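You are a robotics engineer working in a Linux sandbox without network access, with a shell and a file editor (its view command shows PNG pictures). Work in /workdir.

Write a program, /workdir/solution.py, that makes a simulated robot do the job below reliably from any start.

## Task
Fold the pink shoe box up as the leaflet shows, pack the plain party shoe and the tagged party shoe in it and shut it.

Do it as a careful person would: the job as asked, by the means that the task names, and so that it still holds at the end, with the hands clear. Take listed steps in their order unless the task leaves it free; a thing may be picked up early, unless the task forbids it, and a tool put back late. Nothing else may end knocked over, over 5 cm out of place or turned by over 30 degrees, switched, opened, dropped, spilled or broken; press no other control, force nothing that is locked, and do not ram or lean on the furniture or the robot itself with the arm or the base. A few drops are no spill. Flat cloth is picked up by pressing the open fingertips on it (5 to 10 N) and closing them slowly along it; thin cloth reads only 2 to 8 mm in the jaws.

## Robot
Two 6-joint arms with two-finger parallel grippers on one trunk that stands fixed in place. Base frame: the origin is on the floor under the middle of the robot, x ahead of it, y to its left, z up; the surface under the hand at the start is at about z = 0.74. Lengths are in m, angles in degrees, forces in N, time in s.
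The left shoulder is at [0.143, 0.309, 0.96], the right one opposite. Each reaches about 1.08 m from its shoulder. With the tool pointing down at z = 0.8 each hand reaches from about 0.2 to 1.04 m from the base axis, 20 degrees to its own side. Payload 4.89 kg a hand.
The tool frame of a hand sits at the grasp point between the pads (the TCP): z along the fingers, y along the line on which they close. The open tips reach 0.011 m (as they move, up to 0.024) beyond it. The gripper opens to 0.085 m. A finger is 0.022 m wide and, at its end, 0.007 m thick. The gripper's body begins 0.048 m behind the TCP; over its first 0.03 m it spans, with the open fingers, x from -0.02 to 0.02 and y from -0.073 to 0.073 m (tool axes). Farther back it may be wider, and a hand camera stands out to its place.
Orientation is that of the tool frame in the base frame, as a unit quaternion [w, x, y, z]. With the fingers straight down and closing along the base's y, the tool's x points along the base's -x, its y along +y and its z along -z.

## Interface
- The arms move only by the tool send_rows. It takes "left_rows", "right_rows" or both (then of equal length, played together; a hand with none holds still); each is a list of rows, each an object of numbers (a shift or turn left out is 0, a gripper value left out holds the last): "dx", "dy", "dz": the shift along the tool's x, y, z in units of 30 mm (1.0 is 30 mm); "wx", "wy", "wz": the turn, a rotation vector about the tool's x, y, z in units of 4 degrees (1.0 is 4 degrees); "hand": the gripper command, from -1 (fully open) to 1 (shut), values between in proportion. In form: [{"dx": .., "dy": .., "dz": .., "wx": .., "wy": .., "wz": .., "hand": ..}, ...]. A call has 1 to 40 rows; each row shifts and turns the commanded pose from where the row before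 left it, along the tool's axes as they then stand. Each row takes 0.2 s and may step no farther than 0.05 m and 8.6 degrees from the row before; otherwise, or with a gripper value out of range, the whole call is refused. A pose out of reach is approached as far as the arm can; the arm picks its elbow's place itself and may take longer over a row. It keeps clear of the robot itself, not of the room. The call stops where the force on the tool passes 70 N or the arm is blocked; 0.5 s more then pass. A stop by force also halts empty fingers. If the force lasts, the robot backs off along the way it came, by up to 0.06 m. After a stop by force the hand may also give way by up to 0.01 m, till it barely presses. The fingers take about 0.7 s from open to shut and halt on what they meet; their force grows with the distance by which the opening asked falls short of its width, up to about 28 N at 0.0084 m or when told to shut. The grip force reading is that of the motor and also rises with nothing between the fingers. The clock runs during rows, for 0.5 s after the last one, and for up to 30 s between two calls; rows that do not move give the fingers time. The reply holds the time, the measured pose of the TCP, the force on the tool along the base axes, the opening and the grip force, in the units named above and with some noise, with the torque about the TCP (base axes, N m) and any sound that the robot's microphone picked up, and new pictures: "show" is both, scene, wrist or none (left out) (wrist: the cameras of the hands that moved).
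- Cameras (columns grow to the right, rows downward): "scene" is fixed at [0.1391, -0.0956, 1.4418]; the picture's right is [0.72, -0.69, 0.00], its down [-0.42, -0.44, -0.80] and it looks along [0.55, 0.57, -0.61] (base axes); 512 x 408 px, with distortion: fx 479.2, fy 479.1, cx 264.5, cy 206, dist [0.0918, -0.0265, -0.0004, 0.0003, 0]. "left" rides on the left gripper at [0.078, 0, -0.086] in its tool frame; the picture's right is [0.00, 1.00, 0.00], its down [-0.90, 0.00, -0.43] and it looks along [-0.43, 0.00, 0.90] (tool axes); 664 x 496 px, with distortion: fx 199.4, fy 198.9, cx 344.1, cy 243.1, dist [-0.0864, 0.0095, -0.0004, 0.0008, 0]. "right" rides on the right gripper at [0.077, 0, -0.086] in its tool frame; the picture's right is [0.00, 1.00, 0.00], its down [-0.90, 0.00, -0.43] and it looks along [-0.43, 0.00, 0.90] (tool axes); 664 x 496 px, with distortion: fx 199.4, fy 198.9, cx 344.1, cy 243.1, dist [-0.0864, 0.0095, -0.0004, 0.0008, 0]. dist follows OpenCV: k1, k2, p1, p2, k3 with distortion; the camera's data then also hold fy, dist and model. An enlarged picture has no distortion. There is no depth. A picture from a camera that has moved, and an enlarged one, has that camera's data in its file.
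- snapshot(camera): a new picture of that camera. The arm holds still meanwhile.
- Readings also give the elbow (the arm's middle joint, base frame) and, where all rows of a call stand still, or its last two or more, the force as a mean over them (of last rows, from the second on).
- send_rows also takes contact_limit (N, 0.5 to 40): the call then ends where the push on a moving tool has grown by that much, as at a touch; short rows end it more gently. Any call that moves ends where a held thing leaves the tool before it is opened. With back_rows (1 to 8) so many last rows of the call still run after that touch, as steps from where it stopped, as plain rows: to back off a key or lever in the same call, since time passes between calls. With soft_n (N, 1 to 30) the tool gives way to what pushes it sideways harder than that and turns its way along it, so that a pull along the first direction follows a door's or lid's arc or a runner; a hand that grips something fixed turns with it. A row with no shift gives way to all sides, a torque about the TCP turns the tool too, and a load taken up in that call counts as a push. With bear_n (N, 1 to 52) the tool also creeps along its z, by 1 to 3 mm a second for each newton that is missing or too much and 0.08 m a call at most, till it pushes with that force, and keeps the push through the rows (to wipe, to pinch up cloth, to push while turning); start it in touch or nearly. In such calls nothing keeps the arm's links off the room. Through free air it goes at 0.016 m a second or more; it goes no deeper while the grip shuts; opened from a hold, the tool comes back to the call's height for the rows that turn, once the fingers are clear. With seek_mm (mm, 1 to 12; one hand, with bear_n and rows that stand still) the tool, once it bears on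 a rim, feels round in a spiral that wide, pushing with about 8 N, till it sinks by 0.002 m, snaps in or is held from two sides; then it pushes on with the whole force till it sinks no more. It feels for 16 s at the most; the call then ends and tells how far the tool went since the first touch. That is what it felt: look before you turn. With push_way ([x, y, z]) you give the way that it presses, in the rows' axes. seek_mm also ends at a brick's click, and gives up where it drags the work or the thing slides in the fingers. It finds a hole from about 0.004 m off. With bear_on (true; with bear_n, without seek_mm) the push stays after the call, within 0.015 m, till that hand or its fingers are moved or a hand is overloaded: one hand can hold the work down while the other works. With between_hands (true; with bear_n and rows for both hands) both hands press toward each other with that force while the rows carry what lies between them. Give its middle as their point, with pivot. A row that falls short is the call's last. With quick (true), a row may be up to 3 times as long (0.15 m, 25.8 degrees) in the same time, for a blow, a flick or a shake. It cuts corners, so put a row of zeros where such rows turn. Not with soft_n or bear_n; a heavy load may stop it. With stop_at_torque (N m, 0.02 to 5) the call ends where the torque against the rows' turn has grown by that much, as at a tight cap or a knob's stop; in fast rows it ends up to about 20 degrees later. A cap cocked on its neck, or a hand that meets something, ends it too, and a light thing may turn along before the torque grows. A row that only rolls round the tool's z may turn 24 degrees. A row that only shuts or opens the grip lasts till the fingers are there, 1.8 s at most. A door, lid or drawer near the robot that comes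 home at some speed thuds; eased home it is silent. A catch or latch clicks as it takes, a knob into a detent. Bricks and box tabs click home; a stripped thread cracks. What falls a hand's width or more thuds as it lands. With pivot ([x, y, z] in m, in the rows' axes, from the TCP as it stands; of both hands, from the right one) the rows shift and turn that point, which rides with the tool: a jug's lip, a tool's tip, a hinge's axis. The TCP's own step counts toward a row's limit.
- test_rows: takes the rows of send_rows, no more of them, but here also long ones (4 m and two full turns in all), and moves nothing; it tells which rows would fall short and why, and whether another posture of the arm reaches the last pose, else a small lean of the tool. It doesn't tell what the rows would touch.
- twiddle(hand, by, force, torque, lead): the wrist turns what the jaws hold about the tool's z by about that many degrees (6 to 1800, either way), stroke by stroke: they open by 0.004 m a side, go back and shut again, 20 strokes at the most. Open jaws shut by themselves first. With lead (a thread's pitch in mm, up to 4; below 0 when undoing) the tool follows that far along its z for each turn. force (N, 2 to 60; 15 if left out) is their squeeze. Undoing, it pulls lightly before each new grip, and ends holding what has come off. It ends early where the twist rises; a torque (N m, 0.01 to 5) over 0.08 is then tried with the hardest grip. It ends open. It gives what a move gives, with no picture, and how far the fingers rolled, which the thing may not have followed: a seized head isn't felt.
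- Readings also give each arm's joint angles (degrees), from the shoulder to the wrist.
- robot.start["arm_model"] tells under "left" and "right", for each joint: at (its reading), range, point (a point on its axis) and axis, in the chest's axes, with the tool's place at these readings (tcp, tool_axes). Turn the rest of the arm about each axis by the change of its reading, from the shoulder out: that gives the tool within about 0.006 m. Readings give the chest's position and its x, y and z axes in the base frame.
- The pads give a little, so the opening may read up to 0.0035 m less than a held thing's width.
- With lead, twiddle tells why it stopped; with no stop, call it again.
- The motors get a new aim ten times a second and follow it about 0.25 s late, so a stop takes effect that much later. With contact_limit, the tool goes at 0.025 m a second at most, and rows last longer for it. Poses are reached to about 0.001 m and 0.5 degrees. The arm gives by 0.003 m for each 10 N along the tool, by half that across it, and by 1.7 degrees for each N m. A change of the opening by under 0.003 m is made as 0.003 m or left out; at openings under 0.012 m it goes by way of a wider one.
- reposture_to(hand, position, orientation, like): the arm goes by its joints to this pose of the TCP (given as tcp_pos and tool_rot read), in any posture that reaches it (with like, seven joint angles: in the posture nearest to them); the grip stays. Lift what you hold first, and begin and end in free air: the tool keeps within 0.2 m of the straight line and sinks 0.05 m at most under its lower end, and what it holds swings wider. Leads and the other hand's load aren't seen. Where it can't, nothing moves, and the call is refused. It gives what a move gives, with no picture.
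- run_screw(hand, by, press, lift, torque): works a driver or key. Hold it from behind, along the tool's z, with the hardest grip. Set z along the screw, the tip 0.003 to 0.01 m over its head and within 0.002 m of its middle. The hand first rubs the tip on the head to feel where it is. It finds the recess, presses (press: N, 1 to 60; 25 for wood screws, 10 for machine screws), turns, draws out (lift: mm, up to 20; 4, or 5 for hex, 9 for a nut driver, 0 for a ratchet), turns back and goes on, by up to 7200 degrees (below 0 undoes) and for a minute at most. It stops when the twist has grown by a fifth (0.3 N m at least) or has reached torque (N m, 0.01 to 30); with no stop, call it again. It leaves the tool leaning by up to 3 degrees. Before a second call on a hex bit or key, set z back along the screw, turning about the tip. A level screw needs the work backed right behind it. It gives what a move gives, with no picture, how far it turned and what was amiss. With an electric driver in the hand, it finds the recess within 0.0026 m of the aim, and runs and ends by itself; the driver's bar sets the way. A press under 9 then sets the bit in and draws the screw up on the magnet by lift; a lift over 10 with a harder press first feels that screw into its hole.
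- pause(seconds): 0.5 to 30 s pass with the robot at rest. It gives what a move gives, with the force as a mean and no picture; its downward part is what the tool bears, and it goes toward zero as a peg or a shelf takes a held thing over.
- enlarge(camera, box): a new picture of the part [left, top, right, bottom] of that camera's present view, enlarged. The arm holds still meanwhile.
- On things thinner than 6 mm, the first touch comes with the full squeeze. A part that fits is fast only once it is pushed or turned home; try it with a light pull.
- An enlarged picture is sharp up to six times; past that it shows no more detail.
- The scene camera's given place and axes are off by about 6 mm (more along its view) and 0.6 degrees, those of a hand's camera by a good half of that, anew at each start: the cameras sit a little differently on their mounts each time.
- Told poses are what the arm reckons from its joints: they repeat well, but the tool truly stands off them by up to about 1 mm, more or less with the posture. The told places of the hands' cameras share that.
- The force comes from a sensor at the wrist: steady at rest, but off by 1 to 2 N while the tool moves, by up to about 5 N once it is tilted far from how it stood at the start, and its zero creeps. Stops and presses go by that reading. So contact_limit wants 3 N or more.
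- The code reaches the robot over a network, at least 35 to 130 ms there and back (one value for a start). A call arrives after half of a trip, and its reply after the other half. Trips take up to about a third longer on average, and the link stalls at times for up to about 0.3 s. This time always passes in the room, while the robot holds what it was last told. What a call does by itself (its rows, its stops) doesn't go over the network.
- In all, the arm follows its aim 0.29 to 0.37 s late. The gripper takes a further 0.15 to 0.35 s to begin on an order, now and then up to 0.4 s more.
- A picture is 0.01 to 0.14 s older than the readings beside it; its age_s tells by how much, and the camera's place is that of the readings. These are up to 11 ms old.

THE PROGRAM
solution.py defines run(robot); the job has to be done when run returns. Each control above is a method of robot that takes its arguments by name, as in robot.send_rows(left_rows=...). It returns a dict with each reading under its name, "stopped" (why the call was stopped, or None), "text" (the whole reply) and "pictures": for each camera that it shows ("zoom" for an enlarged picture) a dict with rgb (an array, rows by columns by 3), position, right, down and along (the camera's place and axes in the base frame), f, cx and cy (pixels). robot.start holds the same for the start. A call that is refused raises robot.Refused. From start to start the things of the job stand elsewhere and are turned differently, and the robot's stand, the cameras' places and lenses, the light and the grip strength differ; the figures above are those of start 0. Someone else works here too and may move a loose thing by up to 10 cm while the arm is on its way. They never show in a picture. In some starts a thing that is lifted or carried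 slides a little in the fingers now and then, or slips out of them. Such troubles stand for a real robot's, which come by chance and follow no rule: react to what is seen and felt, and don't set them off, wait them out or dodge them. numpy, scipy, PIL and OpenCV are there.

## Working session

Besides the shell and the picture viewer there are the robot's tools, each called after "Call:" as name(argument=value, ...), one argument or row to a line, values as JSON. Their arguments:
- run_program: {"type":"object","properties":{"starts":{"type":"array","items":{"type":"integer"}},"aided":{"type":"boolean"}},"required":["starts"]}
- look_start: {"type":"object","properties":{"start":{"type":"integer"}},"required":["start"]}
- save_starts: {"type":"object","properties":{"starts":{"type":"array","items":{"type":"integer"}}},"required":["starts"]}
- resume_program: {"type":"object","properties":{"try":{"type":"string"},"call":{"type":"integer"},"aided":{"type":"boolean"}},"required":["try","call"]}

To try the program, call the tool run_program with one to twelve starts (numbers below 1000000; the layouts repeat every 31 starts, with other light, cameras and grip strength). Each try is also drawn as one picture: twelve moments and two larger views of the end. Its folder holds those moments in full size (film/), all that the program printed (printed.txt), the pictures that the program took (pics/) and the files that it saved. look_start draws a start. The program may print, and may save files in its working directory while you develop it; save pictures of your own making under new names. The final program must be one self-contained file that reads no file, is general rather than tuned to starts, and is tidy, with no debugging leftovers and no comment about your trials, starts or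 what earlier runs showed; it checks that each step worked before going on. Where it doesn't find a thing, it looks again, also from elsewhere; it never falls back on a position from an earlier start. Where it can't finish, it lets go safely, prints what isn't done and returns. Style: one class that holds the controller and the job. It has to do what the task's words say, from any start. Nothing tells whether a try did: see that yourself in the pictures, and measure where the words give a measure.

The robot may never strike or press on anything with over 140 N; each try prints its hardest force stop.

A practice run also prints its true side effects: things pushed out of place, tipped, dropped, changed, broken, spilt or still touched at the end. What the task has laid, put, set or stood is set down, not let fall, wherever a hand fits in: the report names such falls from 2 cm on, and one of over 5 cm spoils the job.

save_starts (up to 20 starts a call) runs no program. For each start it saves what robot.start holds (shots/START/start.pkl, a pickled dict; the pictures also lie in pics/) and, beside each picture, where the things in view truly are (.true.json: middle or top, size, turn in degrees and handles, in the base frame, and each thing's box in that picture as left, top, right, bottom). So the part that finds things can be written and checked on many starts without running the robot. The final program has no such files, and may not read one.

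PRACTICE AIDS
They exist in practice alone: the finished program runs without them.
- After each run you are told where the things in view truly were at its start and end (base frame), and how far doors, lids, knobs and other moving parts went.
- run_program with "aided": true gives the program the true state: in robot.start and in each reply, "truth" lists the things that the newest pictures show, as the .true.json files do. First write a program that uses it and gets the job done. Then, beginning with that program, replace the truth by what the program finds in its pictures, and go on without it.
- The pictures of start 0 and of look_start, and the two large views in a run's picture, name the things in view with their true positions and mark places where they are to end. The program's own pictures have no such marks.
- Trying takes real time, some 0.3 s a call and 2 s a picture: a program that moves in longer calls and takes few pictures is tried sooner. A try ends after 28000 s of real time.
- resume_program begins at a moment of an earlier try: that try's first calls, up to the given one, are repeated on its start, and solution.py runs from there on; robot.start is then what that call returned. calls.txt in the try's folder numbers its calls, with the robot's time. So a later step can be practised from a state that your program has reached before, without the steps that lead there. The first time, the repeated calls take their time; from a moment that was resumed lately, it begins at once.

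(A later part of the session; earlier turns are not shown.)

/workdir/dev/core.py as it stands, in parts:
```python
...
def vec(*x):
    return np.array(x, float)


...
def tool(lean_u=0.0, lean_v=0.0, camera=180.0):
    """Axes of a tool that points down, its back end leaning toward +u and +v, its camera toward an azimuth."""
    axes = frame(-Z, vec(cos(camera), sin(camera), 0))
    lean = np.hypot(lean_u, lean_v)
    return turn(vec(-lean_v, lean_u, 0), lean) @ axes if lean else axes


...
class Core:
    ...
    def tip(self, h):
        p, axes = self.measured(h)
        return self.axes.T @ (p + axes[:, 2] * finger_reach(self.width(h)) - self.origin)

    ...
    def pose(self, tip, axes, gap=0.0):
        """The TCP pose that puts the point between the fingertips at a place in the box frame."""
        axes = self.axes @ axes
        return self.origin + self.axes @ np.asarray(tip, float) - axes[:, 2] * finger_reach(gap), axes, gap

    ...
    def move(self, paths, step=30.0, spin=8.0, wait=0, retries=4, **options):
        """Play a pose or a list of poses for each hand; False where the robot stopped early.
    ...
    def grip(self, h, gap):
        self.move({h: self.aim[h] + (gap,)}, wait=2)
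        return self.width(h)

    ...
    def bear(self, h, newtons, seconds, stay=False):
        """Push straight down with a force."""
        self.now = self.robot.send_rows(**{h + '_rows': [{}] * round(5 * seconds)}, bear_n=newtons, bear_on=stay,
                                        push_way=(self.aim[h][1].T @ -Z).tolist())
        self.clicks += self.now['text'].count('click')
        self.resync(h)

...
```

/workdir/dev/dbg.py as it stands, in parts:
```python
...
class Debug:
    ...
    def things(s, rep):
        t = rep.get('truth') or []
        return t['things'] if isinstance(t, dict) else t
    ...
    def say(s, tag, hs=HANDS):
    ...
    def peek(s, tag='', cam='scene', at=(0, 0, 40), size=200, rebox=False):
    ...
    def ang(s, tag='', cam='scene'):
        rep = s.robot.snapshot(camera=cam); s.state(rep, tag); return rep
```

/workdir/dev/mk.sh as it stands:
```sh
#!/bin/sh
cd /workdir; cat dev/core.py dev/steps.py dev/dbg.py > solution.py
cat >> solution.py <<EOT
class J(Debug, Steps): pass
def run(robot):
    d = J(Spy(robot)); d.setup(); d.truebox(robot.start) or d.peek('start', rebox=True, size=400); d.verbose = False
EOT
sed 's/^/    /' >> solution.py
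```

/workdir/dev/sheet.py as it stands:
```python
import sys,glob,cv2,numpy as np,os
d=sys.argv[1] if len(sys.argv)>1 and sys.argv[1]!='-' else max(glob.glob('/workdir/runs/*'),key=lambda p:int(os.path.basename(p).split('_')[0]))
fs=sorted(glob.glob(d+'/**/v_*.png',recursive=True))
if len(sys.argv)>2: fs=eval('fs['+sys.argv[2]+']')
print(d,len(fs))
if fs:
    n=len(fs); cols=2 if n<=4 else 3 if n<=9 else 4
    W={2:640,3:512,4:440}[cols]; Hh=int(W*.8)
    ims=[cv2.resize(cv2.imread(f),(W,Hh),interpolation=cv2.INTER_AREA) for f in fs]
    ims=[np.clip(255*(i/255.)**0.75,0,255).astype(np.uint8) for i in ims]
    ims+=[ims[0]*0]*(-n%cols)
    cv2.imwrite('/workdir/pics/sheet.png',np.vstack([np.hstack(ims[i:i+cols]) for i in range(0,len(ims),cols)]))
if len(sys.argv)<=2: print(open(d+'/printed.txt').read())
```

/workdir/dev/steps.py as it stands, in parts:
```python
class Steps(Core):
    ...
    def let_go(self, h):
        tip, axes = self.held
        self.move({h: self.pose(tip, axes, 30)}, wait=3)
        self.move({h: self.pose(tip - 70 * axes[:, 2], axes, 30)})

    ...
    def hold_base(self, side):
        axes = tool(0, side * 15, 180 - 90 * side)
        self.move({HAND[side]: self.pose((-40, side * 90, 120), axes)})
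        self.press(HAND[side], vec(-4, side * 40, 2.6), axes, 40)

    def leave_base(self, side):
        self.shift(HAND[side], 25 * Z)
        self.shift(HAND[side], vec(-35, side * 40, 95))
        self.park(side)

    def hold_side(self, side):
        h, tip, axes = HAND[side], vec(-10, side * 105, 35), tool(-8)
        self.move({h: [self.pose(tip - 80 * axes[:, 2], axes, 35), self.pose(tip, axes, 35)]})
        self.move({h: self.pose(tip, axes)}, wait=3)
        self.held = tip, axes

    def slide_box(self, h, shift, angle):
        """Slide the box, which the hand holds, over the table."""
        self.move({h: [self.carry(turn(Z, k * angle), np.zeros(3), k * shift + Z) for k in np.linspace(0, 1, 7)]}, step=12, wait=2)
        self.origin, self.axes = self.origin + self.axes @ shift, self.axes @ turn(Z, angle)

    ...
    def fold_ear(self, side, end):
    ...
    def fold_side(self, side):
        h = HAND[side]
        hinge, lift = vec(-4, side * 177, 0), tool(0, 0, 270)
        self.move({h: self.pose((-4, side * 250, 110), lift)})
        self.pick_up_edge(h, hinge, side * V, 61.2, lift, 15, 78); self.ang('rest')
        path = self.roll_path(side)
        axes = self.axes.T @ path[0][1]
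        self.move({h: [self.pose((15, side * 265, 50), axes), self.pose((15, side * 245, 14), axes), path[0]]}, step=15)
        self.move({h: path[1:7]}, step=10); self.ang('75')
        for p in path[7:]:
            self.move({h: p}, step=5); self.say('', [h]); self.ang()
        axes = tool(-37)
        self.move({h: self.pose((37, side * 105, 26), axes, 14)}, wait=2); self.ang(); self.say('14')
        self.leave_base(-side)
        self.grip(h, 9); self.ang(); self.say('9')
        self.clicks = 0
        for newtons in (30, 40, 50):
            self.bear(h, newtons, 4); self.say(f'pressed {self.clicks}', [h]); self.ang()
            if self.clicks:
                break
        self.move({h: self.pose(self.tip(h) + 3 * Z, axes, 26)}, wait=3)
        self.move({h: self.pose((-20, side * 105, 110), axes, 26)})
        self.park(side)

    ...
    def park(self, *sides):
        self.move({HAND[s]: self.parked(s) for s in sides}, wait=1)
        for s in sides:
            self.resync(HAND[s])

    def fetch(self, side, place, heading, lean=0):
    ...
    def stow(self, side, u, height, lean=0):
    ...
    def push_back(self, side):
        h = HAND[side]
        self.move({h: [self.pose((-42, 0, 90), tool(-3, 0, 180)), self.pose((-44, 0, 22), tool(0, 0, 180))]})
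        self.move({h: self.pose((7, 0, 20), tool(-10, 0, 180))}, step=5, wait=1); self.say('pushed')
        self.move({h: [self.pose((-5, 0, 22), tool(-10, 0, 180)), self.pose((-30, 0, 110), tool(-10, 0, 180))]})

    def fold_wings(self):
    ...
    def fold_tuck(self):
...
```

Call:
resume_program(
  try="036_start10",
  call=61,
  aided=true,
)

```text
start 10: the program ran to its end; ended at 270 s after 44 calls; force stops 0; side effects: none; picture: runs/041_start10/film.png
truly, at the start (base frame, m): pink shoe box middle [0.659, -0.012, 0.741], turned -126.0 degrees; plain party shoe middle [0.974, 0.12, 0.76], turned -64.0 degrees; pink shoe box inside top [0.663, -0.014, 0.743], turned -126.0 degrees; tagged party shoe middle [0.6, -0.288, 0.76], turned -12.0 degrees; pink shoe box left front ear middle [0.657, 0.157, 0.741], turned to -0.0 degrees (shut 90.0, open 0.0); pink shoe box right back ear middle [0.661, -0.18, 0.741], turned to 0.0 degrees (shut 90.0, open 0.0); pink shoe box right lid wing middle [0.753, -0.227, 0.741], turned to 0.0 degrees (shut 90.0, open 0.0); pink shoe box left inner wall middle [0.781, 0.159, 0.741], turned to 0.0 degrees (shut 90.0, open 0.0); pink shoe box left wall top middle [0.761, 0.131, 0.741], turned to 0.0 degrees (shut 90.0, open 0.0); pink shoe box right inner wall middle [0.538, -0.182, 0.741], turned to 0.0 degrees (shut 90.0, open 0.0); pink shoe box right wall top middle [0.558, -0.154, 0.741], turned to 0.0 degrees (shut 90.0, open 0.0); pink shoe box left outer wall middle [0.741, 0.102, 0.741], turned to 0.0 degrees (shut 90.0, open 0.0); pink shoe box right outer wall middle [0.578, -0.126, 0.741], turned to 0.0 degrees (shut 90.0, open 0.0); pink shoe box front wall middle [0.578, 0.047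, 0.741], turned to 0.0 degrees (shut 90.0, open 0.0); pink shoe box back wall middle [0.741, -0.07, 0.741], turned to -0.0 degrees (shut 90.0, open 0.0); pink shoe box lid middle [0.822, -0.128, 0.741], turned to -0.0 degrees (shut 90.0, open 0.0)
truly, at the end (base frame, m): pink shoe box middle [0.66, -0.005, 0.741], turned -125.0 degrees; plain party shoe middle [0.974, 0.12, 0.76], turned -64.0 degrees; pink shoe box inside top [0.663, -0.007, 0.743], turned -125.0 degrees; tagged party shoe middle [0.6, -0.288, 0.76], turned -12.0 degrees; pink shoe box right wall top middle [0.6, -0.092, 0.805], turned to 87.7 degrees (shut 90.0, open 0.0); pink shoe box left front ear middle [0.667, 0.152, 0.771], turned to -25.6 degrees (shut 90.0, open 0.0); pink shoe box right front ear middle [0.568, -0.069, 0.773], turned to 89.6 degrees (shut 90.0, open 0.0); pink shoe box right lid wing middle [0.652, -0.146, 0.874], turned to -0.4 degrees (shut 90.0, open 0.0); pink shoe box right outer wall middle [0.598, -0.094, 0.773], turned to 89.6 degrees (shut 90.0, open 0.0); pink shoe box left lid wing middle [0.789, 0.053, 0.874], turned to 0.1 degrees (shut 90.0, open 0.0); pink shoe box right inner wall middle [0.602, -0.088, 0.774], turned to 91.7 degrees (shut 90.0, open 0.0); pink shoe box left inner wall middle [0.779, 0.167, 0.742], turned to 0.5 degrees (shut 90.0, open 0.0); pink shoe box left wall top middle [0.759, 0.139, 0.742], turned to -0.5 degrees (shut 90.0, open 0.0); pink shoe box right back ear middle [0.632, -0.114, 0.773], turned to 89.6 degrees (shut 90.0, open 0.0); pink shoe box left outer wall middle [0.74, 0.11, 0.742], turned to 0.1 degrees (shut 90.0, open 0.0); pink shoe box left back ear middle [0.806, 0.052, 0.771], turned to -34.8 degrees (shut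 90.0, open 0.0)
truly, parts that move: pink shoe box left front ear turns from 90 (shut) to 0 (open) degrees: -0 at the start, -25.6 to -0 on the way, -25.6 at the end; pink shoe box right back ear turns from 90 (shut) to 0 (open) degrees: 0 at the start, 0 to 95.2 on the way, 89.6 at the end; pink shoe box right lid wing turns from 90 (shut) to 0 (open) degrees: 0 at the start, -0.4 to 0 on the way, -0.4 at the end; pink shoe box left inner wall turns from 90 (shut) to 0 (open) degrees: 0 at the start, 0 to 0.5 on the way, 0.5 at the end; pink shoe box left wall top turns from 90 (shut) to 0 (open) degrees: 0 at the start, -0.7 to 0 on the way, -0.5 at the end; pink shoe box right inner wall turns from 90 (shut) to 0 (open) degrees: 0 at the start, 0 to 131.6 on the way, 91.7 at the end; pink shoe box right wall top turns from 90 (shut) to 0 (open) degrees: 0 at the start, 0 to 88.8 on the way, 87.7 at the end; pink shoe box left outer wall turns from 90 (shut) to 0 (open) degrees: 0 at the start, 0 to 0.2 on the way, 0.1 at the end
[3] |r [ -3.8 -257.5 -0.2] F[-0.7 -1.7 2.4] w0.0 STOP in row 6 (right hand): the force on the tool changed by as much as was asked; the
lifted 15.171987900882643 [ 0.3 -1.6  0.2] centre 0.9133087615838491
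   T lifted RIW=63 ROW=5 RWT=11
   T rest RIW=33 ROW=0 RWT=1
   T 75 RIW=55 ROW=74 RWT=8
[14] |r [ 37.6 -112. 80.8] F[ 0.8 -3.4 1.3] w55.6
   T  RIW=54 ROW=91 RWT=9
[16] |r [ 36.2 -99.3 71.3] F[ 0.5 -2.8 3.5] w49.6
   T  RIW=72 ROW=91 RWT=13
[18] |r [ 37.1 -97.1 59.3] F[ 0.9 -0.8 2.7] w54.0
   T  RIW=93 ROW=91 RWT=12
[20] |r [ 37.2 -94.8 47.3] F[1.5 0.1 2.2] w50.0
   T  RIW=113 ROW=90 RWT=11
[22] |r [ 37.2 -94.6 38.2] F[1.6 0.8 0.8] w42.4
   T  RIW=128 ROW=89 RWT=10
[24] |r [ 37.4 -96.6 32.1] F[1.4 2.1 4.7] w31.6
   T  RIW=131 ROW=90 RWT=20
[27] |r [ 37. -101. 25.7] F[ 0.2 3.6 -0.7] w20.4 err[ 0. 0.2 -1.2]
   T  RIW=126 ROW=90 RWT=41
   T  RIW=124 ROW=90 RWT=49
[30] 14 |l [-3.3 38.9 4.7] F[-2.4 3.4 39.1] w0.0 |r [ 37. -104. 24.5] F[ 0.4 5.7 -2.1] w14.8 err[ 0. 0.9 -1.4]
   T  RIW=121 ROW=90 RWT=58
[35] 9 |l [-80. 199.1 149.7] F[ 0.2 0.1 -0.2] w0.0 |r [ 37.2 -106.2 25.9] F[ 0.5 -0.2 0.5] w9.2
[36] pressed 0 |r [ 37. -105.3 15.2] F[ 1.8 -4.3 28.7] w9.7
   T  RIW=101 ROW=90 RWT=79
[38] pressed 2 |r [ 37. -105.2 14. ] F[ 0.7 -4.6 38.6] w9.7 ## heard: click, click
   T  RIW=93 ROW=90 RWT=88
   T right RIW=92 ROW=90 RWT=88
```

```bash
cd /workdir; python3 - <<'EOF'
s=open('dev/steps.py').read()
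a=s.index("        self.move({h: path[1:7]}, step=10); self.ang('75')"); b=s.index("        self.move({h: self.pose(self.tip(h) + 3 * Z")
s=s[:a]+'''        self.move({h: path[1:8]}, step=10)
        self.move({h: path[8:]}, step=5); self.ang('rolled')
        axes = tool(-37)
        self.move({h: self.pose((37, side * 105, 26), axes, 14)}, wait=2)
        self.leave_base(-side)
        self.grip(h, 9)
        self.clicks = 0
        for newtons in (42, 52):
            self.bear(h, newtons, 6); self.say(f'pressed {self.clicks}', [h]); self.ang()
            if self.clicks:
                break
'''+s[b:]
s=s.replace("lift, 15, 78)","lift, 15, 68)")
open('dev/steps.py','w').write(s)
EOF
dev/mk.sh <<'EOF'
d.only='LOW LWT LIW box BW FW'
d.hold_side(-1); d.slide_box('right', vec(-45,-30,0), 12); d.let_go('right'); d.park(1); d.peek('slid', rebox=True)
d.hold_base(-1)
for e in (1,-1): d.fold_ear(1,e)
d.peek('ears', rebox=True)
d.fold_side(1); d.only=None; d.peek('left', rebox=True)
EOF
```

```text
(no output)
```

Call:
resume_program(
  try="041_start10",
  call=105,
  aided=true,
)

```text
start 10: the program ran to its end; ended at 399 s after 48 calls; force stops 0; side effects: none; picture: runs/042_start10/film.png
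truly, at the start (base frame, m): pink shoe box middle [0.659, -0.012, 0.741], turned -126.0 degrees; plain party shoe middle [0.974, 0.12, 0.76], turned -64.0 degrees; pink shoe box inside top [0.663, -0.014, 0.743], turned -126.0 degrees; tagged party shoe middle [0.6, -0.288, 0.76], turned -12.0 degrees; pink shoe box left front ear middle [0.657, 0.157, 0.741], turned to -0.0 degrees (shut 90.0, open 0.0); pink shoe box right back ear middle [0.661, -0.18, 0.741], turned to 0.0 degrees (shut 90.0, open 0.0); pink shoe box right lid wing middle [0.753, -0.227, 0.741], turned to 0.0 degrees (shut 90.0, open 0.0); pink shoe box left inner wall middle [0.781, 0.159, 0.741], turned to 0.0 degrees (shut 90.0, open 0.0); pink shoe box left wall top middle [0.761, 0.131, 0.741], turned to 0.0 degrees (shut 90.0, open 0.0); pink shoe box right inner wall middle [0.538, -0.182, 0.741], turned to 0.0 degrees (shut 90.0, open 0.0); pink shoe box right wall top middle [0.558, -0.154, 0.741], turned to 0.0 degrees (shut 90.0, open 0.0); pink shoe box left outer wall middle [0.741, 0.102, 0.741], turned to 0.0 degrees (shut 90.0, open 0.0); pink shoe box right outer wall middle [0.578, -0.126, 0.741], turned to 0.0 degrees (shut 90.0, open 0.0); pink shoe box front wall middle [0.578, 0.047, 0.741], turned to 0.0 degrees (shut 90.0, open 0.0); pink shoe box back wall middle [0.741, -0.07, 0.741], turned to -0.0 degrees (shut 90.0, open 0.0); pink shoe box lid middle [0.822, -0.128, 0.741], turned to -0.0 degrees (shut 90.0, open 0.0)
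truly, at the end (base frame, m): pink shoe box middle [0.596, 0.0, 0.741], turned -112.0 degrees; plain party shoe middle [0.974, 0.12, 0.76], turned -64.0 degrees; pink shoe box inside top [0.6, -0.001, 0.743], turned -112.0 degrees; tagged party shoe middle [0.6, -0.288, 0.76], turned -12.0 degrees; pink shoe box left wall top middle [0.636, 0.098, 0.804], turned to 93.6 degrees (shut 90.0, open 0.0); pink shoe box left front ear middle [0.6, 0.112, 0.772], turned to 89.6 degrees (shut 90.0, open 0.0); pink shoe box left lid wing middle [0.703, 0.087, 0.874], turned to 0.1 degrees (shut 90.0, open 0.0); pink shoe box right wall top middle [0.557, -0.097, 0.805], turned to 85.8 degrees (shut 90.0, open 0.0); pink shoe box right lid wing middle [0.613, -0.137, 0.874], turned to -0.4 degrees (shut 90.0, open 0.0); pink shoe box left outer wall middle [0.637, 0.101, 0.773], turned to 89.6 degrees (shut 90.0, open 0.0); pink shoe box left inner wall middle [0.634, 0.094, 0.773], turned to 85.7 degrees (shut 90.0, open 0.0); pink shoe box right front ear middle [0.521, -0.083, 0.772], turned to 89.6 degrees (shut 90.0, open 0.0); pink shoe box right outer wall middle [0.555, -0.1, 0.773], turned to 89.6 degrees (shut 90.0, open 0.0); pink shoe box left back ear middle [0.67, 0.084, 0.771], turned to 89.6 degrees (shut 90.0, open 0.0); pink shoe box right inner wall middle [0.558, -0.094, 0.774], turned to 93.5 degrees (shut 90.0, open 0.0); pink shoe box right back ear middle [0.591, -0.111, 0.771], turned to 89.6 degrees (shut 90.0, open 0.0)
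truly, parts that move: pink shoe box left front ear turns from 90 (shut) to 0 (open) degrees: -0 at the start, -25.6 to 157.9 on the way, 89.6 at the end; pink shoe box right back ear turns from 90 (shut) to 0 (open) degrees: 0 at the start, 0 to 95.2 on the way, 89.6 at the end; pink shoe box right lid wing turns from 90 (shut) to 0 (open) degrees: 0 at the start, -0.4 to 0 on the way, -0.4 at the end; pink shoe box left inner wall turns from 90 (shut) to 0 (open) degrees: 0 at the start, 0 to 132.8 on the way, 85.7 at the end; pink shoe box left wall top turns from 90 (shut) to 0 (open) degrees: 0 at the start, -0.7 to 94.7 on the way, 93.6 at the end; pink shoe box right inner wall turns from 90 (shut) to 0 (open) degrees: 0 at the start, 0 to 131.6 on the way, 93.5 at the end; pink shoe box right wall top turns from 90 (shut) to 0 (open) degrees: 0 at the start, 0 to 88.8 on the way, 85.8 at the end; pink shoe box left outer wall turns from 90 (shut) to 0 (open) degrees: 0 at the start, 0 to 90.5 on the way, 89.6 at the end
   T slid  box [ 0.2 -0.2  1. ] a0.0 t0 BW=88 FW=88 LIW=0
[12] pressed |r [ -3.7 -40.2 4.8] F[-7.5 -7.6 41.1] w0.0
   T ears  box [ 0.4 -0.9  1. ] a1.0 t0 BW=91 FW=89 LIW=0 LOW=0 LWT=-0
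[24] |l [ -3.4 258. -0.1] F[-0.1 -0.8 1.9] w0.0 STOP in row 6 (left hand): the force on the tool changed by as much as was asked; the c
lifted 14.265435536316716 [0.3 2.  0.7] centre 0.862172714387512
   T lifted  box [0. 0. 1.] a0.0 t0 BW=91 FW=89 LIW=58 LOW=3 LWT=10
   T rest  box [0.9 0.4 1. ] a0.0 t0 BW=91 FW=89 LIW=29 LOW=0 LWT=1
   T rolled  box [0.9 0.4 1. ] a0.0 t0 BW=91 FW=89 LIW=133 LOW=90 LWT=30
[41] pressed 0 |l [ 36. 105.3 17.9] F[-0.9 0.4 1.8] w9.2 STOP in row 4 (left hand): the held thing left the tool; the commanded pose is now the
   T   box [-0.4  0.9  2. ] a0.0 t0 BW=91 FW=89 LIW=119 LOW=90 LWT=60
[43] pressed 2 |l [ 36.1 105.5 12.9] F[-2.3 -0.1 51.9] w9.7 ## heard: click, click
   T   box [-0.4  0.9  2. ] a-1.0 t0 BW=91 FW=89 LIW=86 LOW=90 LWT=95
   T left  box [-11.1   0.9   1. ] a0.0 t0 LBE=90 LFE=90 LIW=86 LLW=0 LOW=90 LWT=94 RBE=90 RFE=90 RIW=94 RLW=-0 ROW=90 RWT=86
```

```bash
cd /workdir; tail -22 runs/034_start10/solution.py; tail -22 runs/033_start10/solution.py; cut -c1-220 runs/033_start10/printed.txt; cat dev/t7.py
```

```text
    def shoe(k):
        rep=d.ang()
        t=[t for t in d.things(rep) if t['name']==k+' party shoe'][0]
        a=t['yaw']-np.degrees(np.arctan2(d.axes[1,0],d.axes[0,0]))
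        p=d.axes.T@(1000*vec(*t['centre'])-d.origin); print(k,p,a,t['tilt']); return p*(1,1,0),a
    d.raise_front(); d.ang('front')
    d.move({'left': d.pose((-110, 60, 130), tool(-5,0,150)), 'right': d.pose((20,-130,150),tool(0,-25,170))})
    d.peek('front', rebox=True)
    d.raise_back()
    d.park(1); d.peek('back', rebox=True)
    d.park(-1)
    d.hold_base(1)
    for e in (1,-1): d.fold_ear(-1,e)
    d.peek('ears', rebox=True)
    d.fold_side(-1); d.leave_base(1); d.peek('right', rebox=True)
    d.hold_side(-1); d.slide_box('right', vec(-30,-60,0), 14); d.let_go('right'); d.park(1); d.peek('slid', rebox=True)
    d.hold_base(-1)
    for e in (1,-1): d.fold_ear(1,e)
    d.peek('ears', rebox=True)
    d.fold_side(1); d.leave_base(-1); d.peek('left', rebox=True)
    d.fetch(-1,*shoe('tagged')); d.stow(-1,-5,0); d.push_back(-1); d.park(-1); shoe('tagged'); d.peek('one', rebox=True)
    d.fetch(1,*shoe('plain'),30); d.stow(1,-30,8); d.park(1); shoe('tagged'); shoe('plain'); d.peek('two', rebox=True)
    def ang(s, tag='', cam='scene'):
        rep = s.robot.snapshot(camera=cam); s.state(rep, tag); return rep
class J(Debug, Steps): pass
def run(robot):
    d = J(Spy(robot)); d.setup(); d.truebox(robot.start) or d.peek('start', rebox=True, size=400); d.verbose = False
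    rep=d.ang()
    sh=[t for t in d.things(rep) if t['name']=='tagged party shoe'][0]; print(sh)
    d.place_box(sh['centre'][0]*1000, sh['centre'][1]*1000, sh['yaw'])
    h='right'
    def shot(tag):
        rep=d.robot.enlarge(camera=h, box=[150,80,520,400]); d.save(rep['pictures']['zoom'],tag)
    d.move({h: d.pose((-50,-80,220),tool(0,0,180),85)})
    d.move({h: d.pose((55,0,110),tool(-22,0,180),85)}); shot('top')
    d.move({h: d.pose((0,-100,130),tool(0,-20,270),85)})
    d.move({h: d.pose((0,-75,75),tool(0,-20,270),85)}); shot('side')
    d.move({h: d.pose((-60,0,110),tool(-10,0,180),85)}); shot('back')
    d.move({h: [d.pose((-10,0,80),tool(0,0,180),85),d.pose((-10,0,14),tool(0,0,180),80)]})
    d.move({h: d.pose((-10,0,14),tool(0,0,180),60)},wait=3); d.dwell(1); d.say('open',[h])
    d.grip(h,0); d.dwell(1); d.say('shut',[h]); print(d.now['text'])
    d.shift(h,30*Z); d.dwell(2); d.say('lifted',[h]); print(d.now[h+'_ft_torque']); shot('held')
    d.peek('held',size=130)
    d.move({h: d.pose((500,-100,300),tool(0,0,180),0)}); print(d.now['text']); d.say('far',[h])
   TRUTH   box [0. 0. 1.] a0.0 t0 L=-0 LBE=90 LFE=90 LIW=92 LLW=1 LOW=90 LWT=88 RIW=97 RLW=64 ROW=90 RWT=82 TF=1
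{'name': 'tagged party shoe', 'centre': [0.6, -0.288, 0.76], 'size': [0.167, 0.06, 0.04], 'yaw': -12.0, 'tilt': 0, 'foot_top_z': [0.74, 0.78]}
[12] open |r [-10.3 1.1 14. ] F[ 0.1 -0.4 -0.5] w60.3
[14] shut |r [-10.3 1.1 11.5] F[-0.3 -0.1 -0.3] w46.1
clock: 432.5
left_tcp_pos: [0.6561, 0.1185, 0.9649]
left_tool_rot: [0.001, 0.251, 0.968, 0.0]
left_force: [0.0, -0.2, 0.3]
left_mean force: [-0.12, 0.0, 0.37]
left_ft_torque: [0.03, 0.0, 0.01]
left_gripper_width: 0.0
left_gripper_force: 31.6
left_joint angles: [15.2, 25.9, 0.0, 84.3, 110.3, 90.0, -13.8]
left_elbow: [0.2381, 0.364, 1.342]
right_tcp_pos: [0.5901, -0.2848, 0.773]
right_tool_rot: [0.001, 0.102, 0.995, 0.001]
right_force: [-0.3, 0.0, -0.3]
right_mean force: [-0.38, -0.4, -0.38]
right_ft_torque: [0.0, -0.1, -0.01]
right_gripper_width: 0.0461
right_gripper_force: 44.0
right_joint angles: [0.1, 28.4, 0.0, 116.1, 144.6, 89.9, 11.8]
right_elbow: [0.2622, -0.4132, 1.3341]
chest position: [-0.0001, 0.0001, 0.96]
chest axes: [[1.0, 0.0, 0.0], [0.0, 1.0, 0.0], [0.0, 0.0, 1.0]]
[16] lifted |r [-10.3 1.1 40.9] F[-1.1 0.3 -1.2] w46.1
[-0.08, -0.13, -0.03]
   TRUTH held  box [ -4.1 178.    1. ] a-6.0 t0 BW=89 FW=89 L=-0 LFE=90 LLW=1 LOW=90 LWT=88 RFE=90 RIW=97 RLW=66 ROW=90 RWT=82
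clock: 440.3
left_tcp_pos: [0.6562, 0.1184, 0.9648]
left_tool_rot: [0.001, 0.251, 0.968, 0.0]
left_force: [0.1, 0.2, 0.4]
left_ft_torque: [-0.04, 0.01, 0.0]
left_gripper_width: 0.0
left_gripper_force: 31.7
left_joint angles: [15.2, 25.9, 0.0, 84.3, 110.3, 90.0, -13.8]
left_elbow: [0.2381, 0.364, 1.342]
right_tcp_pos: [0.9401, -0.4362, 0.9941]
right_tool_rot: [0.003, 0.105, 0.995, 0.0]
right_force: [-1.3, 0.8, 1.4]
right_ft_torque: [-0.03, -0.17, 0.02]
right_gripper_width: 0.0448
right_gripper_force: 39.5
right_joint angles: [-9.8, 68.1, 0.0, 4.5, 73.0, 90.0, 2.2]
right_elbow: [0.4501, -0.4801, 1.1177]
right hand out of reach, approached as far as the arm can: row 15 (row 15: joint 3 at its end (1 is at the shoulder); short by 0.011 m and 0.0 degrees)
right joints allow a turn about the tool's z of: [170.0, -170.0]
chest position: [0.0, -0.0, 0.96]
chest axes: [[1.0, 0.0, -0.0001], [0.0, 1.0, 0.0], [0.0001, 0.0, 1.0]]
[20] far |r [363.6 -74.2 232.4] F[-1.4 0.5 1.4] w44.8 err[-136.5 25.7 -69.8] ## right hand out of reach, approached as far as the arm can: row 15 (row 15: joint 3 at its end (1 is at the shoulder); short by 0.011 m and 0
from mock import *
from multiprocessing import Pool
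M,ns=load()
WALL=dict(zip(range(1,16),np.array([475,440,455,490,450,470,425,415,440,490,510,470,460,385,465])+10))
def one(n,pan=False):
    r=Mock(n); d=M(r); r.ctl=d; d.place_box(*r.c[:2],float(sys.argv[1])); L=layout(n)
    P=dict(FW=90,BW=89,RFE=90,LFE=90,RBE=90,LBE=90,ROW=90,RWT=90,RIW=90,LOW=90,LWT=90,LIW=90)
    def step(tag,f,*a,ign=()):
        r.tag=tag; r.panels=P if pan else None; r.ignore=('finger+:table','finger-:table')+ign; f(*a)
    def shoe(k):
        t=L[k+' party shoe']; return d.axes.T@(1000*vec(*t['centre'][:2],.74)-d.origin), t['yaw']-float(sys.argv[1])
    step('park',d.park,1,-1)
    step('fetchR',d.fetch,-1,*shoe('tagged')); step('stowR',d.stow,-1,-5,0); step('push',d.push_back,-1); step('push',d.park,-1)
    step('fetchL',d.fetch,1,*shoe('plain'),30); step('stowL',d.stow,1,-30,7,30); step('stowL',d.park,1)
    step('wings',d.fold_wings,ign=('LLW','RLW')); P.update(LLW=55,RLW=55); step('park2',d.park,1,-1)
    step('tuck',d.fold_tuck,ign=(':T',)); P.update(T=55); step('park3',d.park,1)
    step('enter',d.enter_wings,ign=('LLW','RLW',':L',':T'))
    for t in r.log.values(): t['wallv']-=WALL[n]; t.pop('low')
    if pan: r.log={}; r.report()
    return n,r.log
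with Pool(2) as p:
    if len(sys.argv)>2: x=p.apply_async(one,(10,True))
    worst(dict(p.map(one,range(1,16))))
    if len(sys.argv)>2: x.get()
```

View /workdir/pics/tops.png

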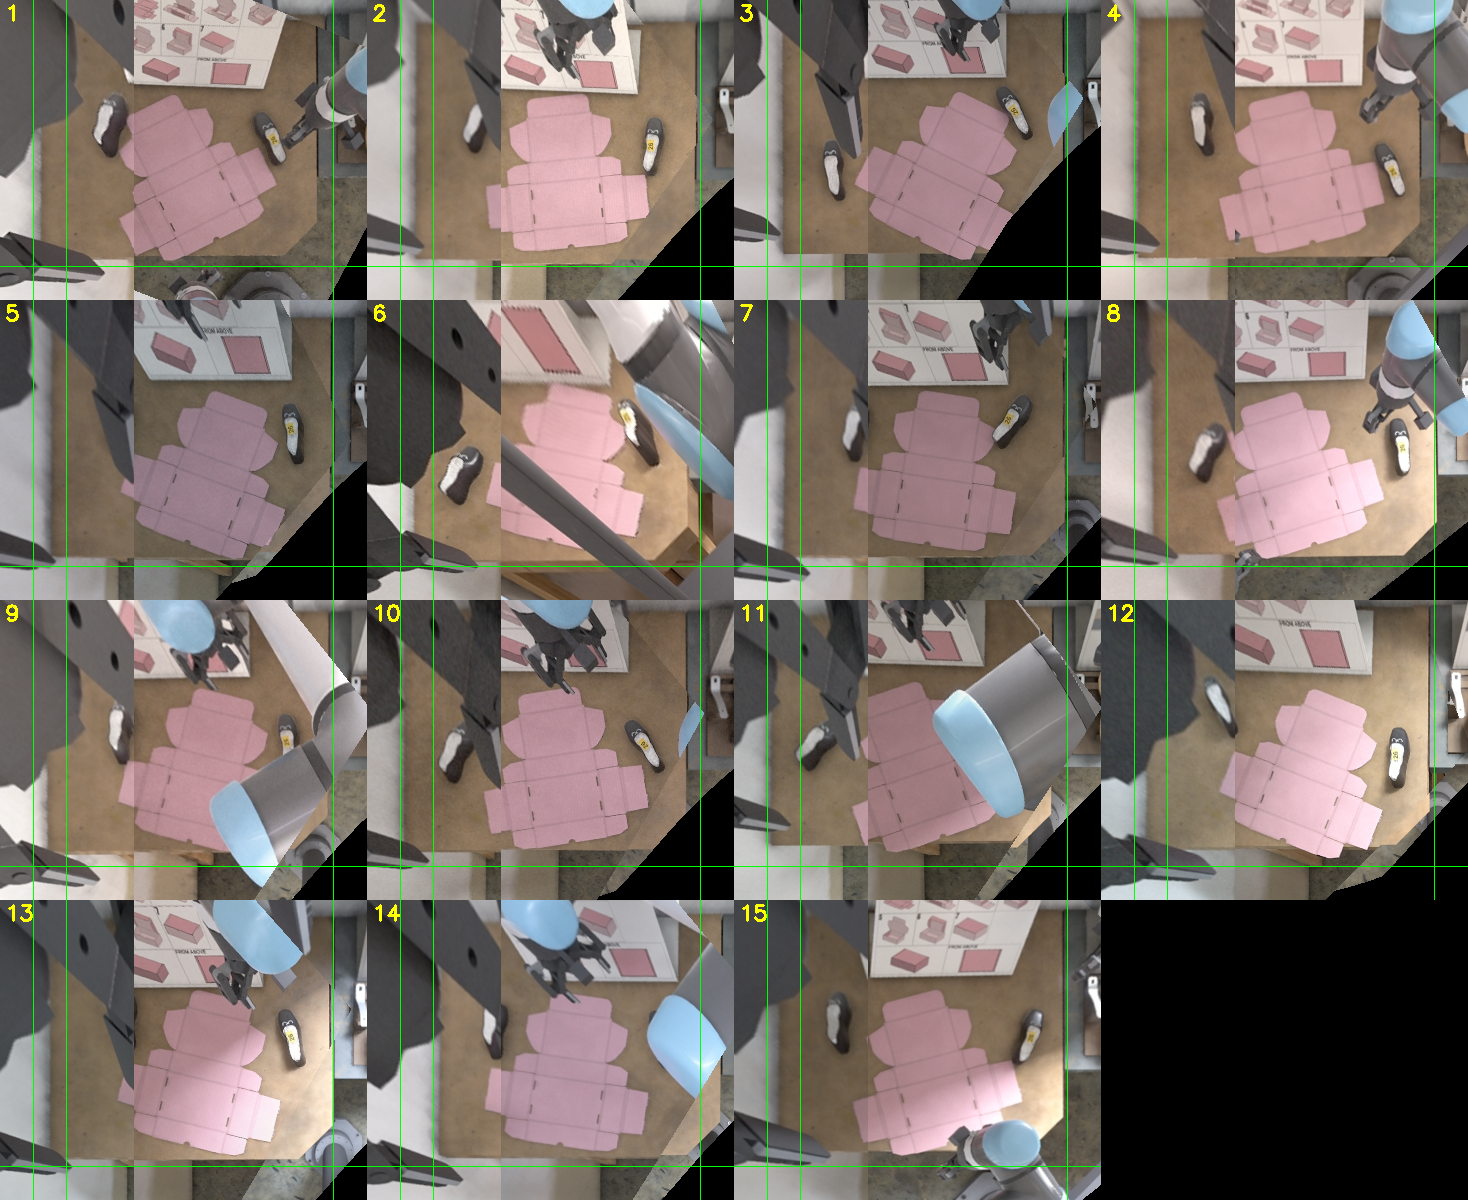

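```bash
cd /workdir; cat >> dev/dbg.py <<'EOF'
    def shoe(s, k):
        rep = s.robot.snapshot(camera='scene')
        ts = [t for t in s.things(rep) if t['name'] == k + ' party shoe']
        if not ts:
            rep = s.robot.snapshot(camera='left' if k == 'plain' else 'right')
            ts = [t for t in s.things(rep) if t['name'] == k + ' party shoe']
        if not ts: print(k, 'unseen'); return None
        t = ts[0]; a = t['yaw'] - np.degrees(np.arctan2(s.axes[1, 0], s.axes[0, 0]))
        p = s.axes.T @ (1000 * vec(*t['centre']) - s.origin); print('   S', k, p, round(a), t['tilt']); return p * (1, 1, 0), a
EOF
dev/mk.sh <<'EOF'
d.only='box FW BW'
d.fetch(-1,*d.shoe('tagged')); d.stow(-1,-5,0); d.push_back(-1); d.park(-1); d.shoe('tagged'); d.peek('one', rebox=True)
d.fetch(1,*d.shoe('plain'),30); d.peek('held'); d.stow(1,-30,8); d.park(1); d.shoe('tagged'); d.shoe('plain'); d.peek('two', rebox=True)
d.only='box LLW RLW L TF'
d.fold_wings(); d.park(1,-1); d.peek('wings', rebox=True, at=(0,0,100), size=260)
d.fold_tuck(); d.park(1); d.peek('tuck', rebox=True, at=(0,0,100), size=260)
EOF
```

```text
(no output)
```

Call:
resume_program(
  try="042_start10",
  call=153,
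  aided=true,
)

```text
start 10: the program ran to its end; ended at 531 s after 56 calls; force stops 0; side effects: shoebox on the floor; party shoe left was dropped, not set down; plain party shoe was let fall 73 cm into its place; picture: runs/043_start10/film.png
truly, at the start (base frame, m): pink shoe box middle [0.659, -0.012, 0.741], turned -126.0 degrees; plain party shoe middle [0.974, 0.12, 0.76], turned -64.0 degrees; pink shoe box inside top [0.663, -0.014, 0.743], turned -126.0 degrees; tagged party shoe middle [0.6, -0.288, 0.76], turned -12.0 degrees; pink shoe box left front ear middle [0.657, 0.157, 0.741], turned to -0.0 degrees (shut 90.0, open 0.0); pink shoe box right back ear middle [0.661, -0.18, 0.741], turned to 0.0 degrees (shut 90.0, open 0.0); pink shoe box right lid wing middle [0.753, -0.227, 0.741], turned to 0.0 degrees (shut 90.0, open 0.0); pink shoe box left inner wall middle [0.781, 0.159, 0.741], turned to 0.0 degrees (shut 90.0, open 0.0); pink shoe box left wall top middle [0.761, 0.131, 0.741], turned to 0.0 degrees (shut 90.0, open 0.0); pink shoe box right inner wall middle [0.538, -0.182, 0.741], turned to 0.0 degrees (shut 90.0, open 0.0); pink shoe box right wall top middle [0.558, -0.154, 0.741], turned to 0.0 degrees (shut 90.0, open 0.0); pink shoe box left outer wall middle [0.741, 0.102, 0.741], turned to 0.0 degrees (shut 90.0, open 0.0); pink shoe box right outer wall middle [0.578, -0.126, 0.741], turned to 0.0 degrees (shut 90.0, open 0.0); pink shoe box front wall middle [0.578, 0.047, 0.741], turned to 0.0 degrees (shut 90.0, open 0.0); pink shoe box back wall middle [0.741, -0.07, 0.741], turned to -0.0 degrees (shut 90.0, open 0.0); pink shoe box lid middle [0.822, -0.128, 0.741], turned to -0.0 degrees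 (shut 90.0, open 0.0)
truly, at the end (base frame, m): pink shoe box middle [0.533, 0.123, 0.001], turned 118.0 degrees; plain party shoe middle [0.561, 0.117, 0.027], turned -49.0 degrees; pink shoe box inside top [0.53, 0.122, 0.003], turned 118.0 degrees; tagged party shoe middle [0.594, 0.016, 0.76], turned 45.0 degrees; leaflet middle [1.012, -0.327, 0.873], turned -135.0 degrees
truly, parts that move: pink shoe box left front ear turns from 90 (shut) to 0 (open) degrees: -0 at the start, -25.6 to 157.9 on the way, 89.6 at the end; pink shoe box right back ear turns from 90 (shut) to 0 (open) degrees: 0 at the start, 0 to 0 on the way, 0 at the end; pink shoe box right lid wing turns from 90 (shut) to 0 (open) degrees: 0 at the start, -0.4 to 0 on the way, -0.4 at the end; pink shoe box left inner wall turns from 90 (shut) to 0 (open) degrees: 0 at the start, 0 to 132.8 on the way, 85.7 at the end; pink shoe box left wall top turns from 90 (shut) to 0 (open) degrees: 0 at the start, -0.5 to 94.7 on the way, 93.6 at the end; pink shoe box right inner wall turns from 90 (shut) to 0 (open) degrees: 0 at the start, 0 to 93.5 on the way, 93.5 at the end; pink shoe box right wall top turns from 90 (shut) to 0 (open) degrees: 0 at the start, 0 to 87.7 on the way, 85.8 at the end; pink shoe box left outer wall turns from 90 (shut) to 0 (open) degrees: 0 at the start, 0 to 90.5 on the way, 89.6 at the end
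 176.9] F[-0.1 0. 0.6] w0.0 ## left hand out of reach, approached as far as the arm can: row 1 (row 1: the arm would meet the other arm; short by 0.006 m and 5.0 degrees) ## right hand out of reach, approached as far as the arm can: row 1 (row 1: the arm would meet the other arm; short by 0.006 m and 1.0 degrees)
[40] wings |l [-35. 191.3 177.6] F[ 0. 0.4 -0.1] w0.0 |r [ 86.9 -23. 176.9] F[0.3 0.1 0.5] w0.0
   T wings bent  box [   0.    0. -739.] a0.0 t0
[42] |l [-14.3 161.8 167.5] F[-0.3 0.1 0.4] w0.0 |r [ 82.5 -30.7 172.6] F[-0.1 0.4 0.8] w0.0 ## right hand out of reach, approached as far as the arm can: row 10 (row 10: the arm would meet the other arm; short by 0.003 m and 3.0 degrees)
[43] |l [-14.3 161.4 167.5] F[-0.1 0.2 0.3] w2.0 |r [ 82. -31. 172.4] F[ 0.4 -0.5 0.4] w9.7 STOP in row 2 (left hand): the arm was blocked (arm near the other arm); the commanded ## right hand out of reach, approached as far as the arm can: row 2 (row 2: the arm would meet the other arm; short by 0.004 m and 2.0 degrees)
[44] |l [-12.5 160.7 170.4] F[-0.1 0. 0.2] w34.9 |r [ 82.2 -30.9 173.6] F[ 0.5 -0.6 0.2] w34.9 ## right hand out of reach, approached as far as the arm can: row 1 (row 1: the arm would meet the other arm; short by 0.005 m and 2.0 degrees)
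[45] |l [-16.5 162.9 168.2] F[0. 0. 0.1] w32.1 |r [ 81. -32. 173.6] F[ 0.2 -0.5 0.1] w32.1 ## right hand out of reach, approached as far as the arm can: row 1 (row 1: the arm would meet the other arm; short by 0.012 m and 4.0 degrees)
   T wings  box [   0.    0. -739.] a0.0 t0
[47] |l [ 30.8 151.3 228.4] F[-0.4 0.2 0.6] w60.8 ## left hand out of reach, approached as far as the arm can: row 25 (row 25: the arm would meet the other arm; short by 0.02 m and 7.0 degrees)
[48] |l [ 40.1 112.9 225.3] F[-0.4 0. 0.5] w40.0 ## left hand out of reach, approached as far as the arm can: row 2 (row 2: the arm would meet the other arm; short by 0.012 m and 1.0 degrees)
[49] |l [ 40.4 113. 223.8] F[-0.4 0.2 0.5] w0.0 ## left hand out of reach, approached as far as the arm can: row 1 (row 1: the arm would meet the other arm; short by 0.029 m and 3.0 degrees)
[50] tuck |l [ 40.3 112.9 223.8] F[-0.6 0.2 0.5] w0.0 |r [ 81.1 -32. 173.6] F[-0. -0.2 0.4] w32.1
   T tuck bent  box [   0.    0. -739.] a0.0 t0
[52] |l [ 48.7 19.1 197.8] F[-0.1 2.6 -0.1] w0.0 ## left hand out of reach, approached as far as the arm can: row 17 (row 17: the arm would meet the other arm; short by 0.007 m and 5.0 degrees)
   T tuck  box [   0.    0. -739.] a0.0 t0
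```

```bash
cd /workdir; python3 dev/sheet.py - :
```

```text
/workdir/runs/043_start10 7
```

View /workdir/pics/sheet.png

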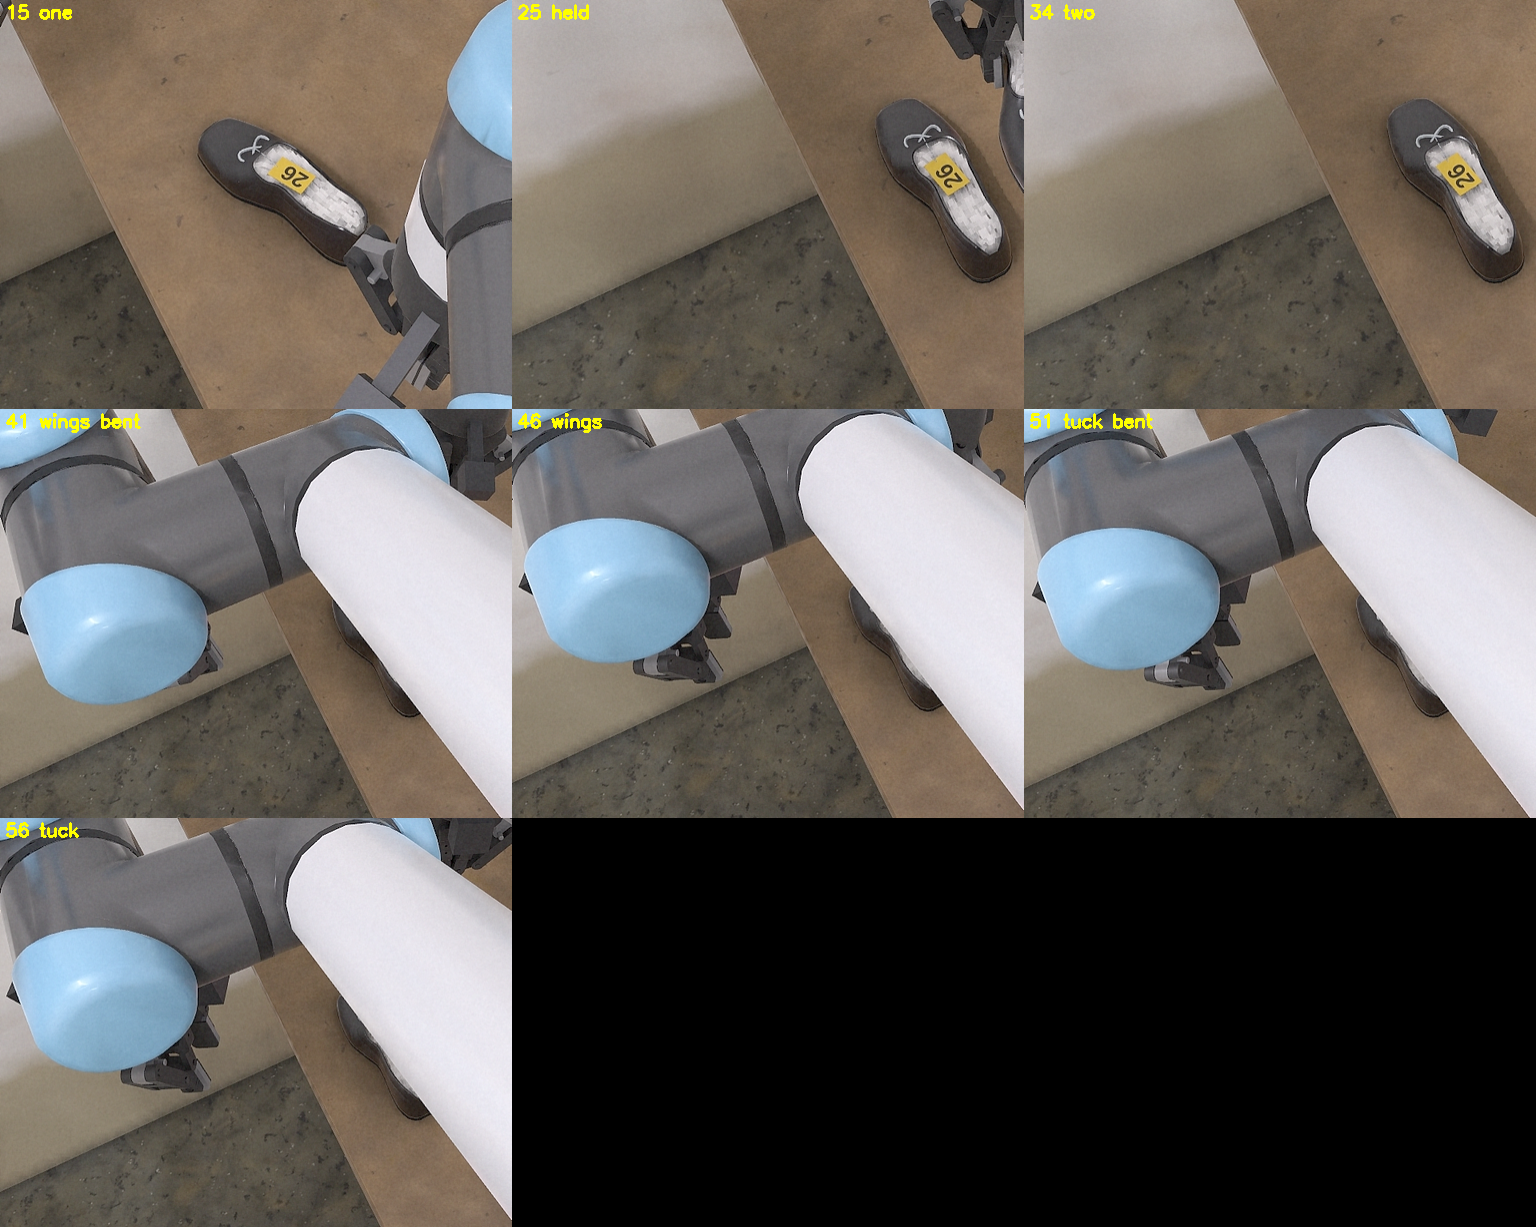

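```bash
cd /workdir; cut -c1-230 runs/043_start10/printed.txt | head -12; ls runs/043_start10/film; sed -n '153,170p' runs/043_start10/calls.txt
```

```text
   S tagged [ 111.6 -265.5   20. ] 10 0
[3] fetched |l [-70.6 200.9 122.8] F[0.3 0.6 0.4] w0.0 |r [ 103.5 -267.5 17.5] F[-1. -0.5 0. ] w45.2
[6] down |l [-70.6 200.9 122.7] F[0.1 0.7 0.5] w0.0 |r [-4.4 -8. 19.9] F[-1.2 0.1 0. ] w45.2
[10] pushed |l [-70.6 200.9 122.8] F[-0. 0.6 0.7] w0.0 |r [ 7. 0.5 19.4] F[-0.6 -0.6 0.2] w0.0
   S tagged [36.8  5.1 20. ] 84 0
   T one  box [-108.2   94.3 -739. ] a-129.0 t0
   S plain [-383.6  221.8   20. ] 87 0
[18] fetched |l [-384.9 213.8 18.8] F[-1.5 -0.8 3. ] w40.5 err[-0.9 -0.5 1.4] |r [210.9 206.9 149.6] F[ 0.8 -0.7 -0.8] w0.0
[23] fetched |l [-20.7 201.5 18.4] F[-0.7 -0.2 0.2] w44.0 err[-0.8 1.4 0.7] |r [210.9 206.9 149.6] F[0.8 0.7 0.6] w0.0
   T held  box [   0.    0. -739.] a0.0 t0
[28] down |l [-29.4 9.2 27.9] F[-0.1 -0.5 -0.4] w44.0 |r [210.3 206. 149.6] F[0.5 0.4 0.5] w0.0
   S tagged [ -0.8 128.5  20. ] 196 0
00_270s.png
01_303s.png
02_320s.png
03_357s.png
04_376s.png
05_399s.png
06_421s.png
07_429s.png
08_429s.png
09_475s.png
10_475s.png
11_531s.png
153 399.3 s enlarge
154 399.5 s snapshot
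155 402.6 s send_rows
156 404.9 s send_rows
157 406.2 s send_rows
158 411.1 s send_rows
159 413.8 s send_rows
160 415.7 s send_rows
161 417.7 s send_rows
162 421.4 s send_rows
163 424.3 s send_rows
164 426.0 s send_rows
165 428.5 s send_rows
166 428.6 s snapshot
167 428.7 s snapshot
168 428.8 s enlarge
169 428.9 s snapshot
170 433.0 s send_rows
```

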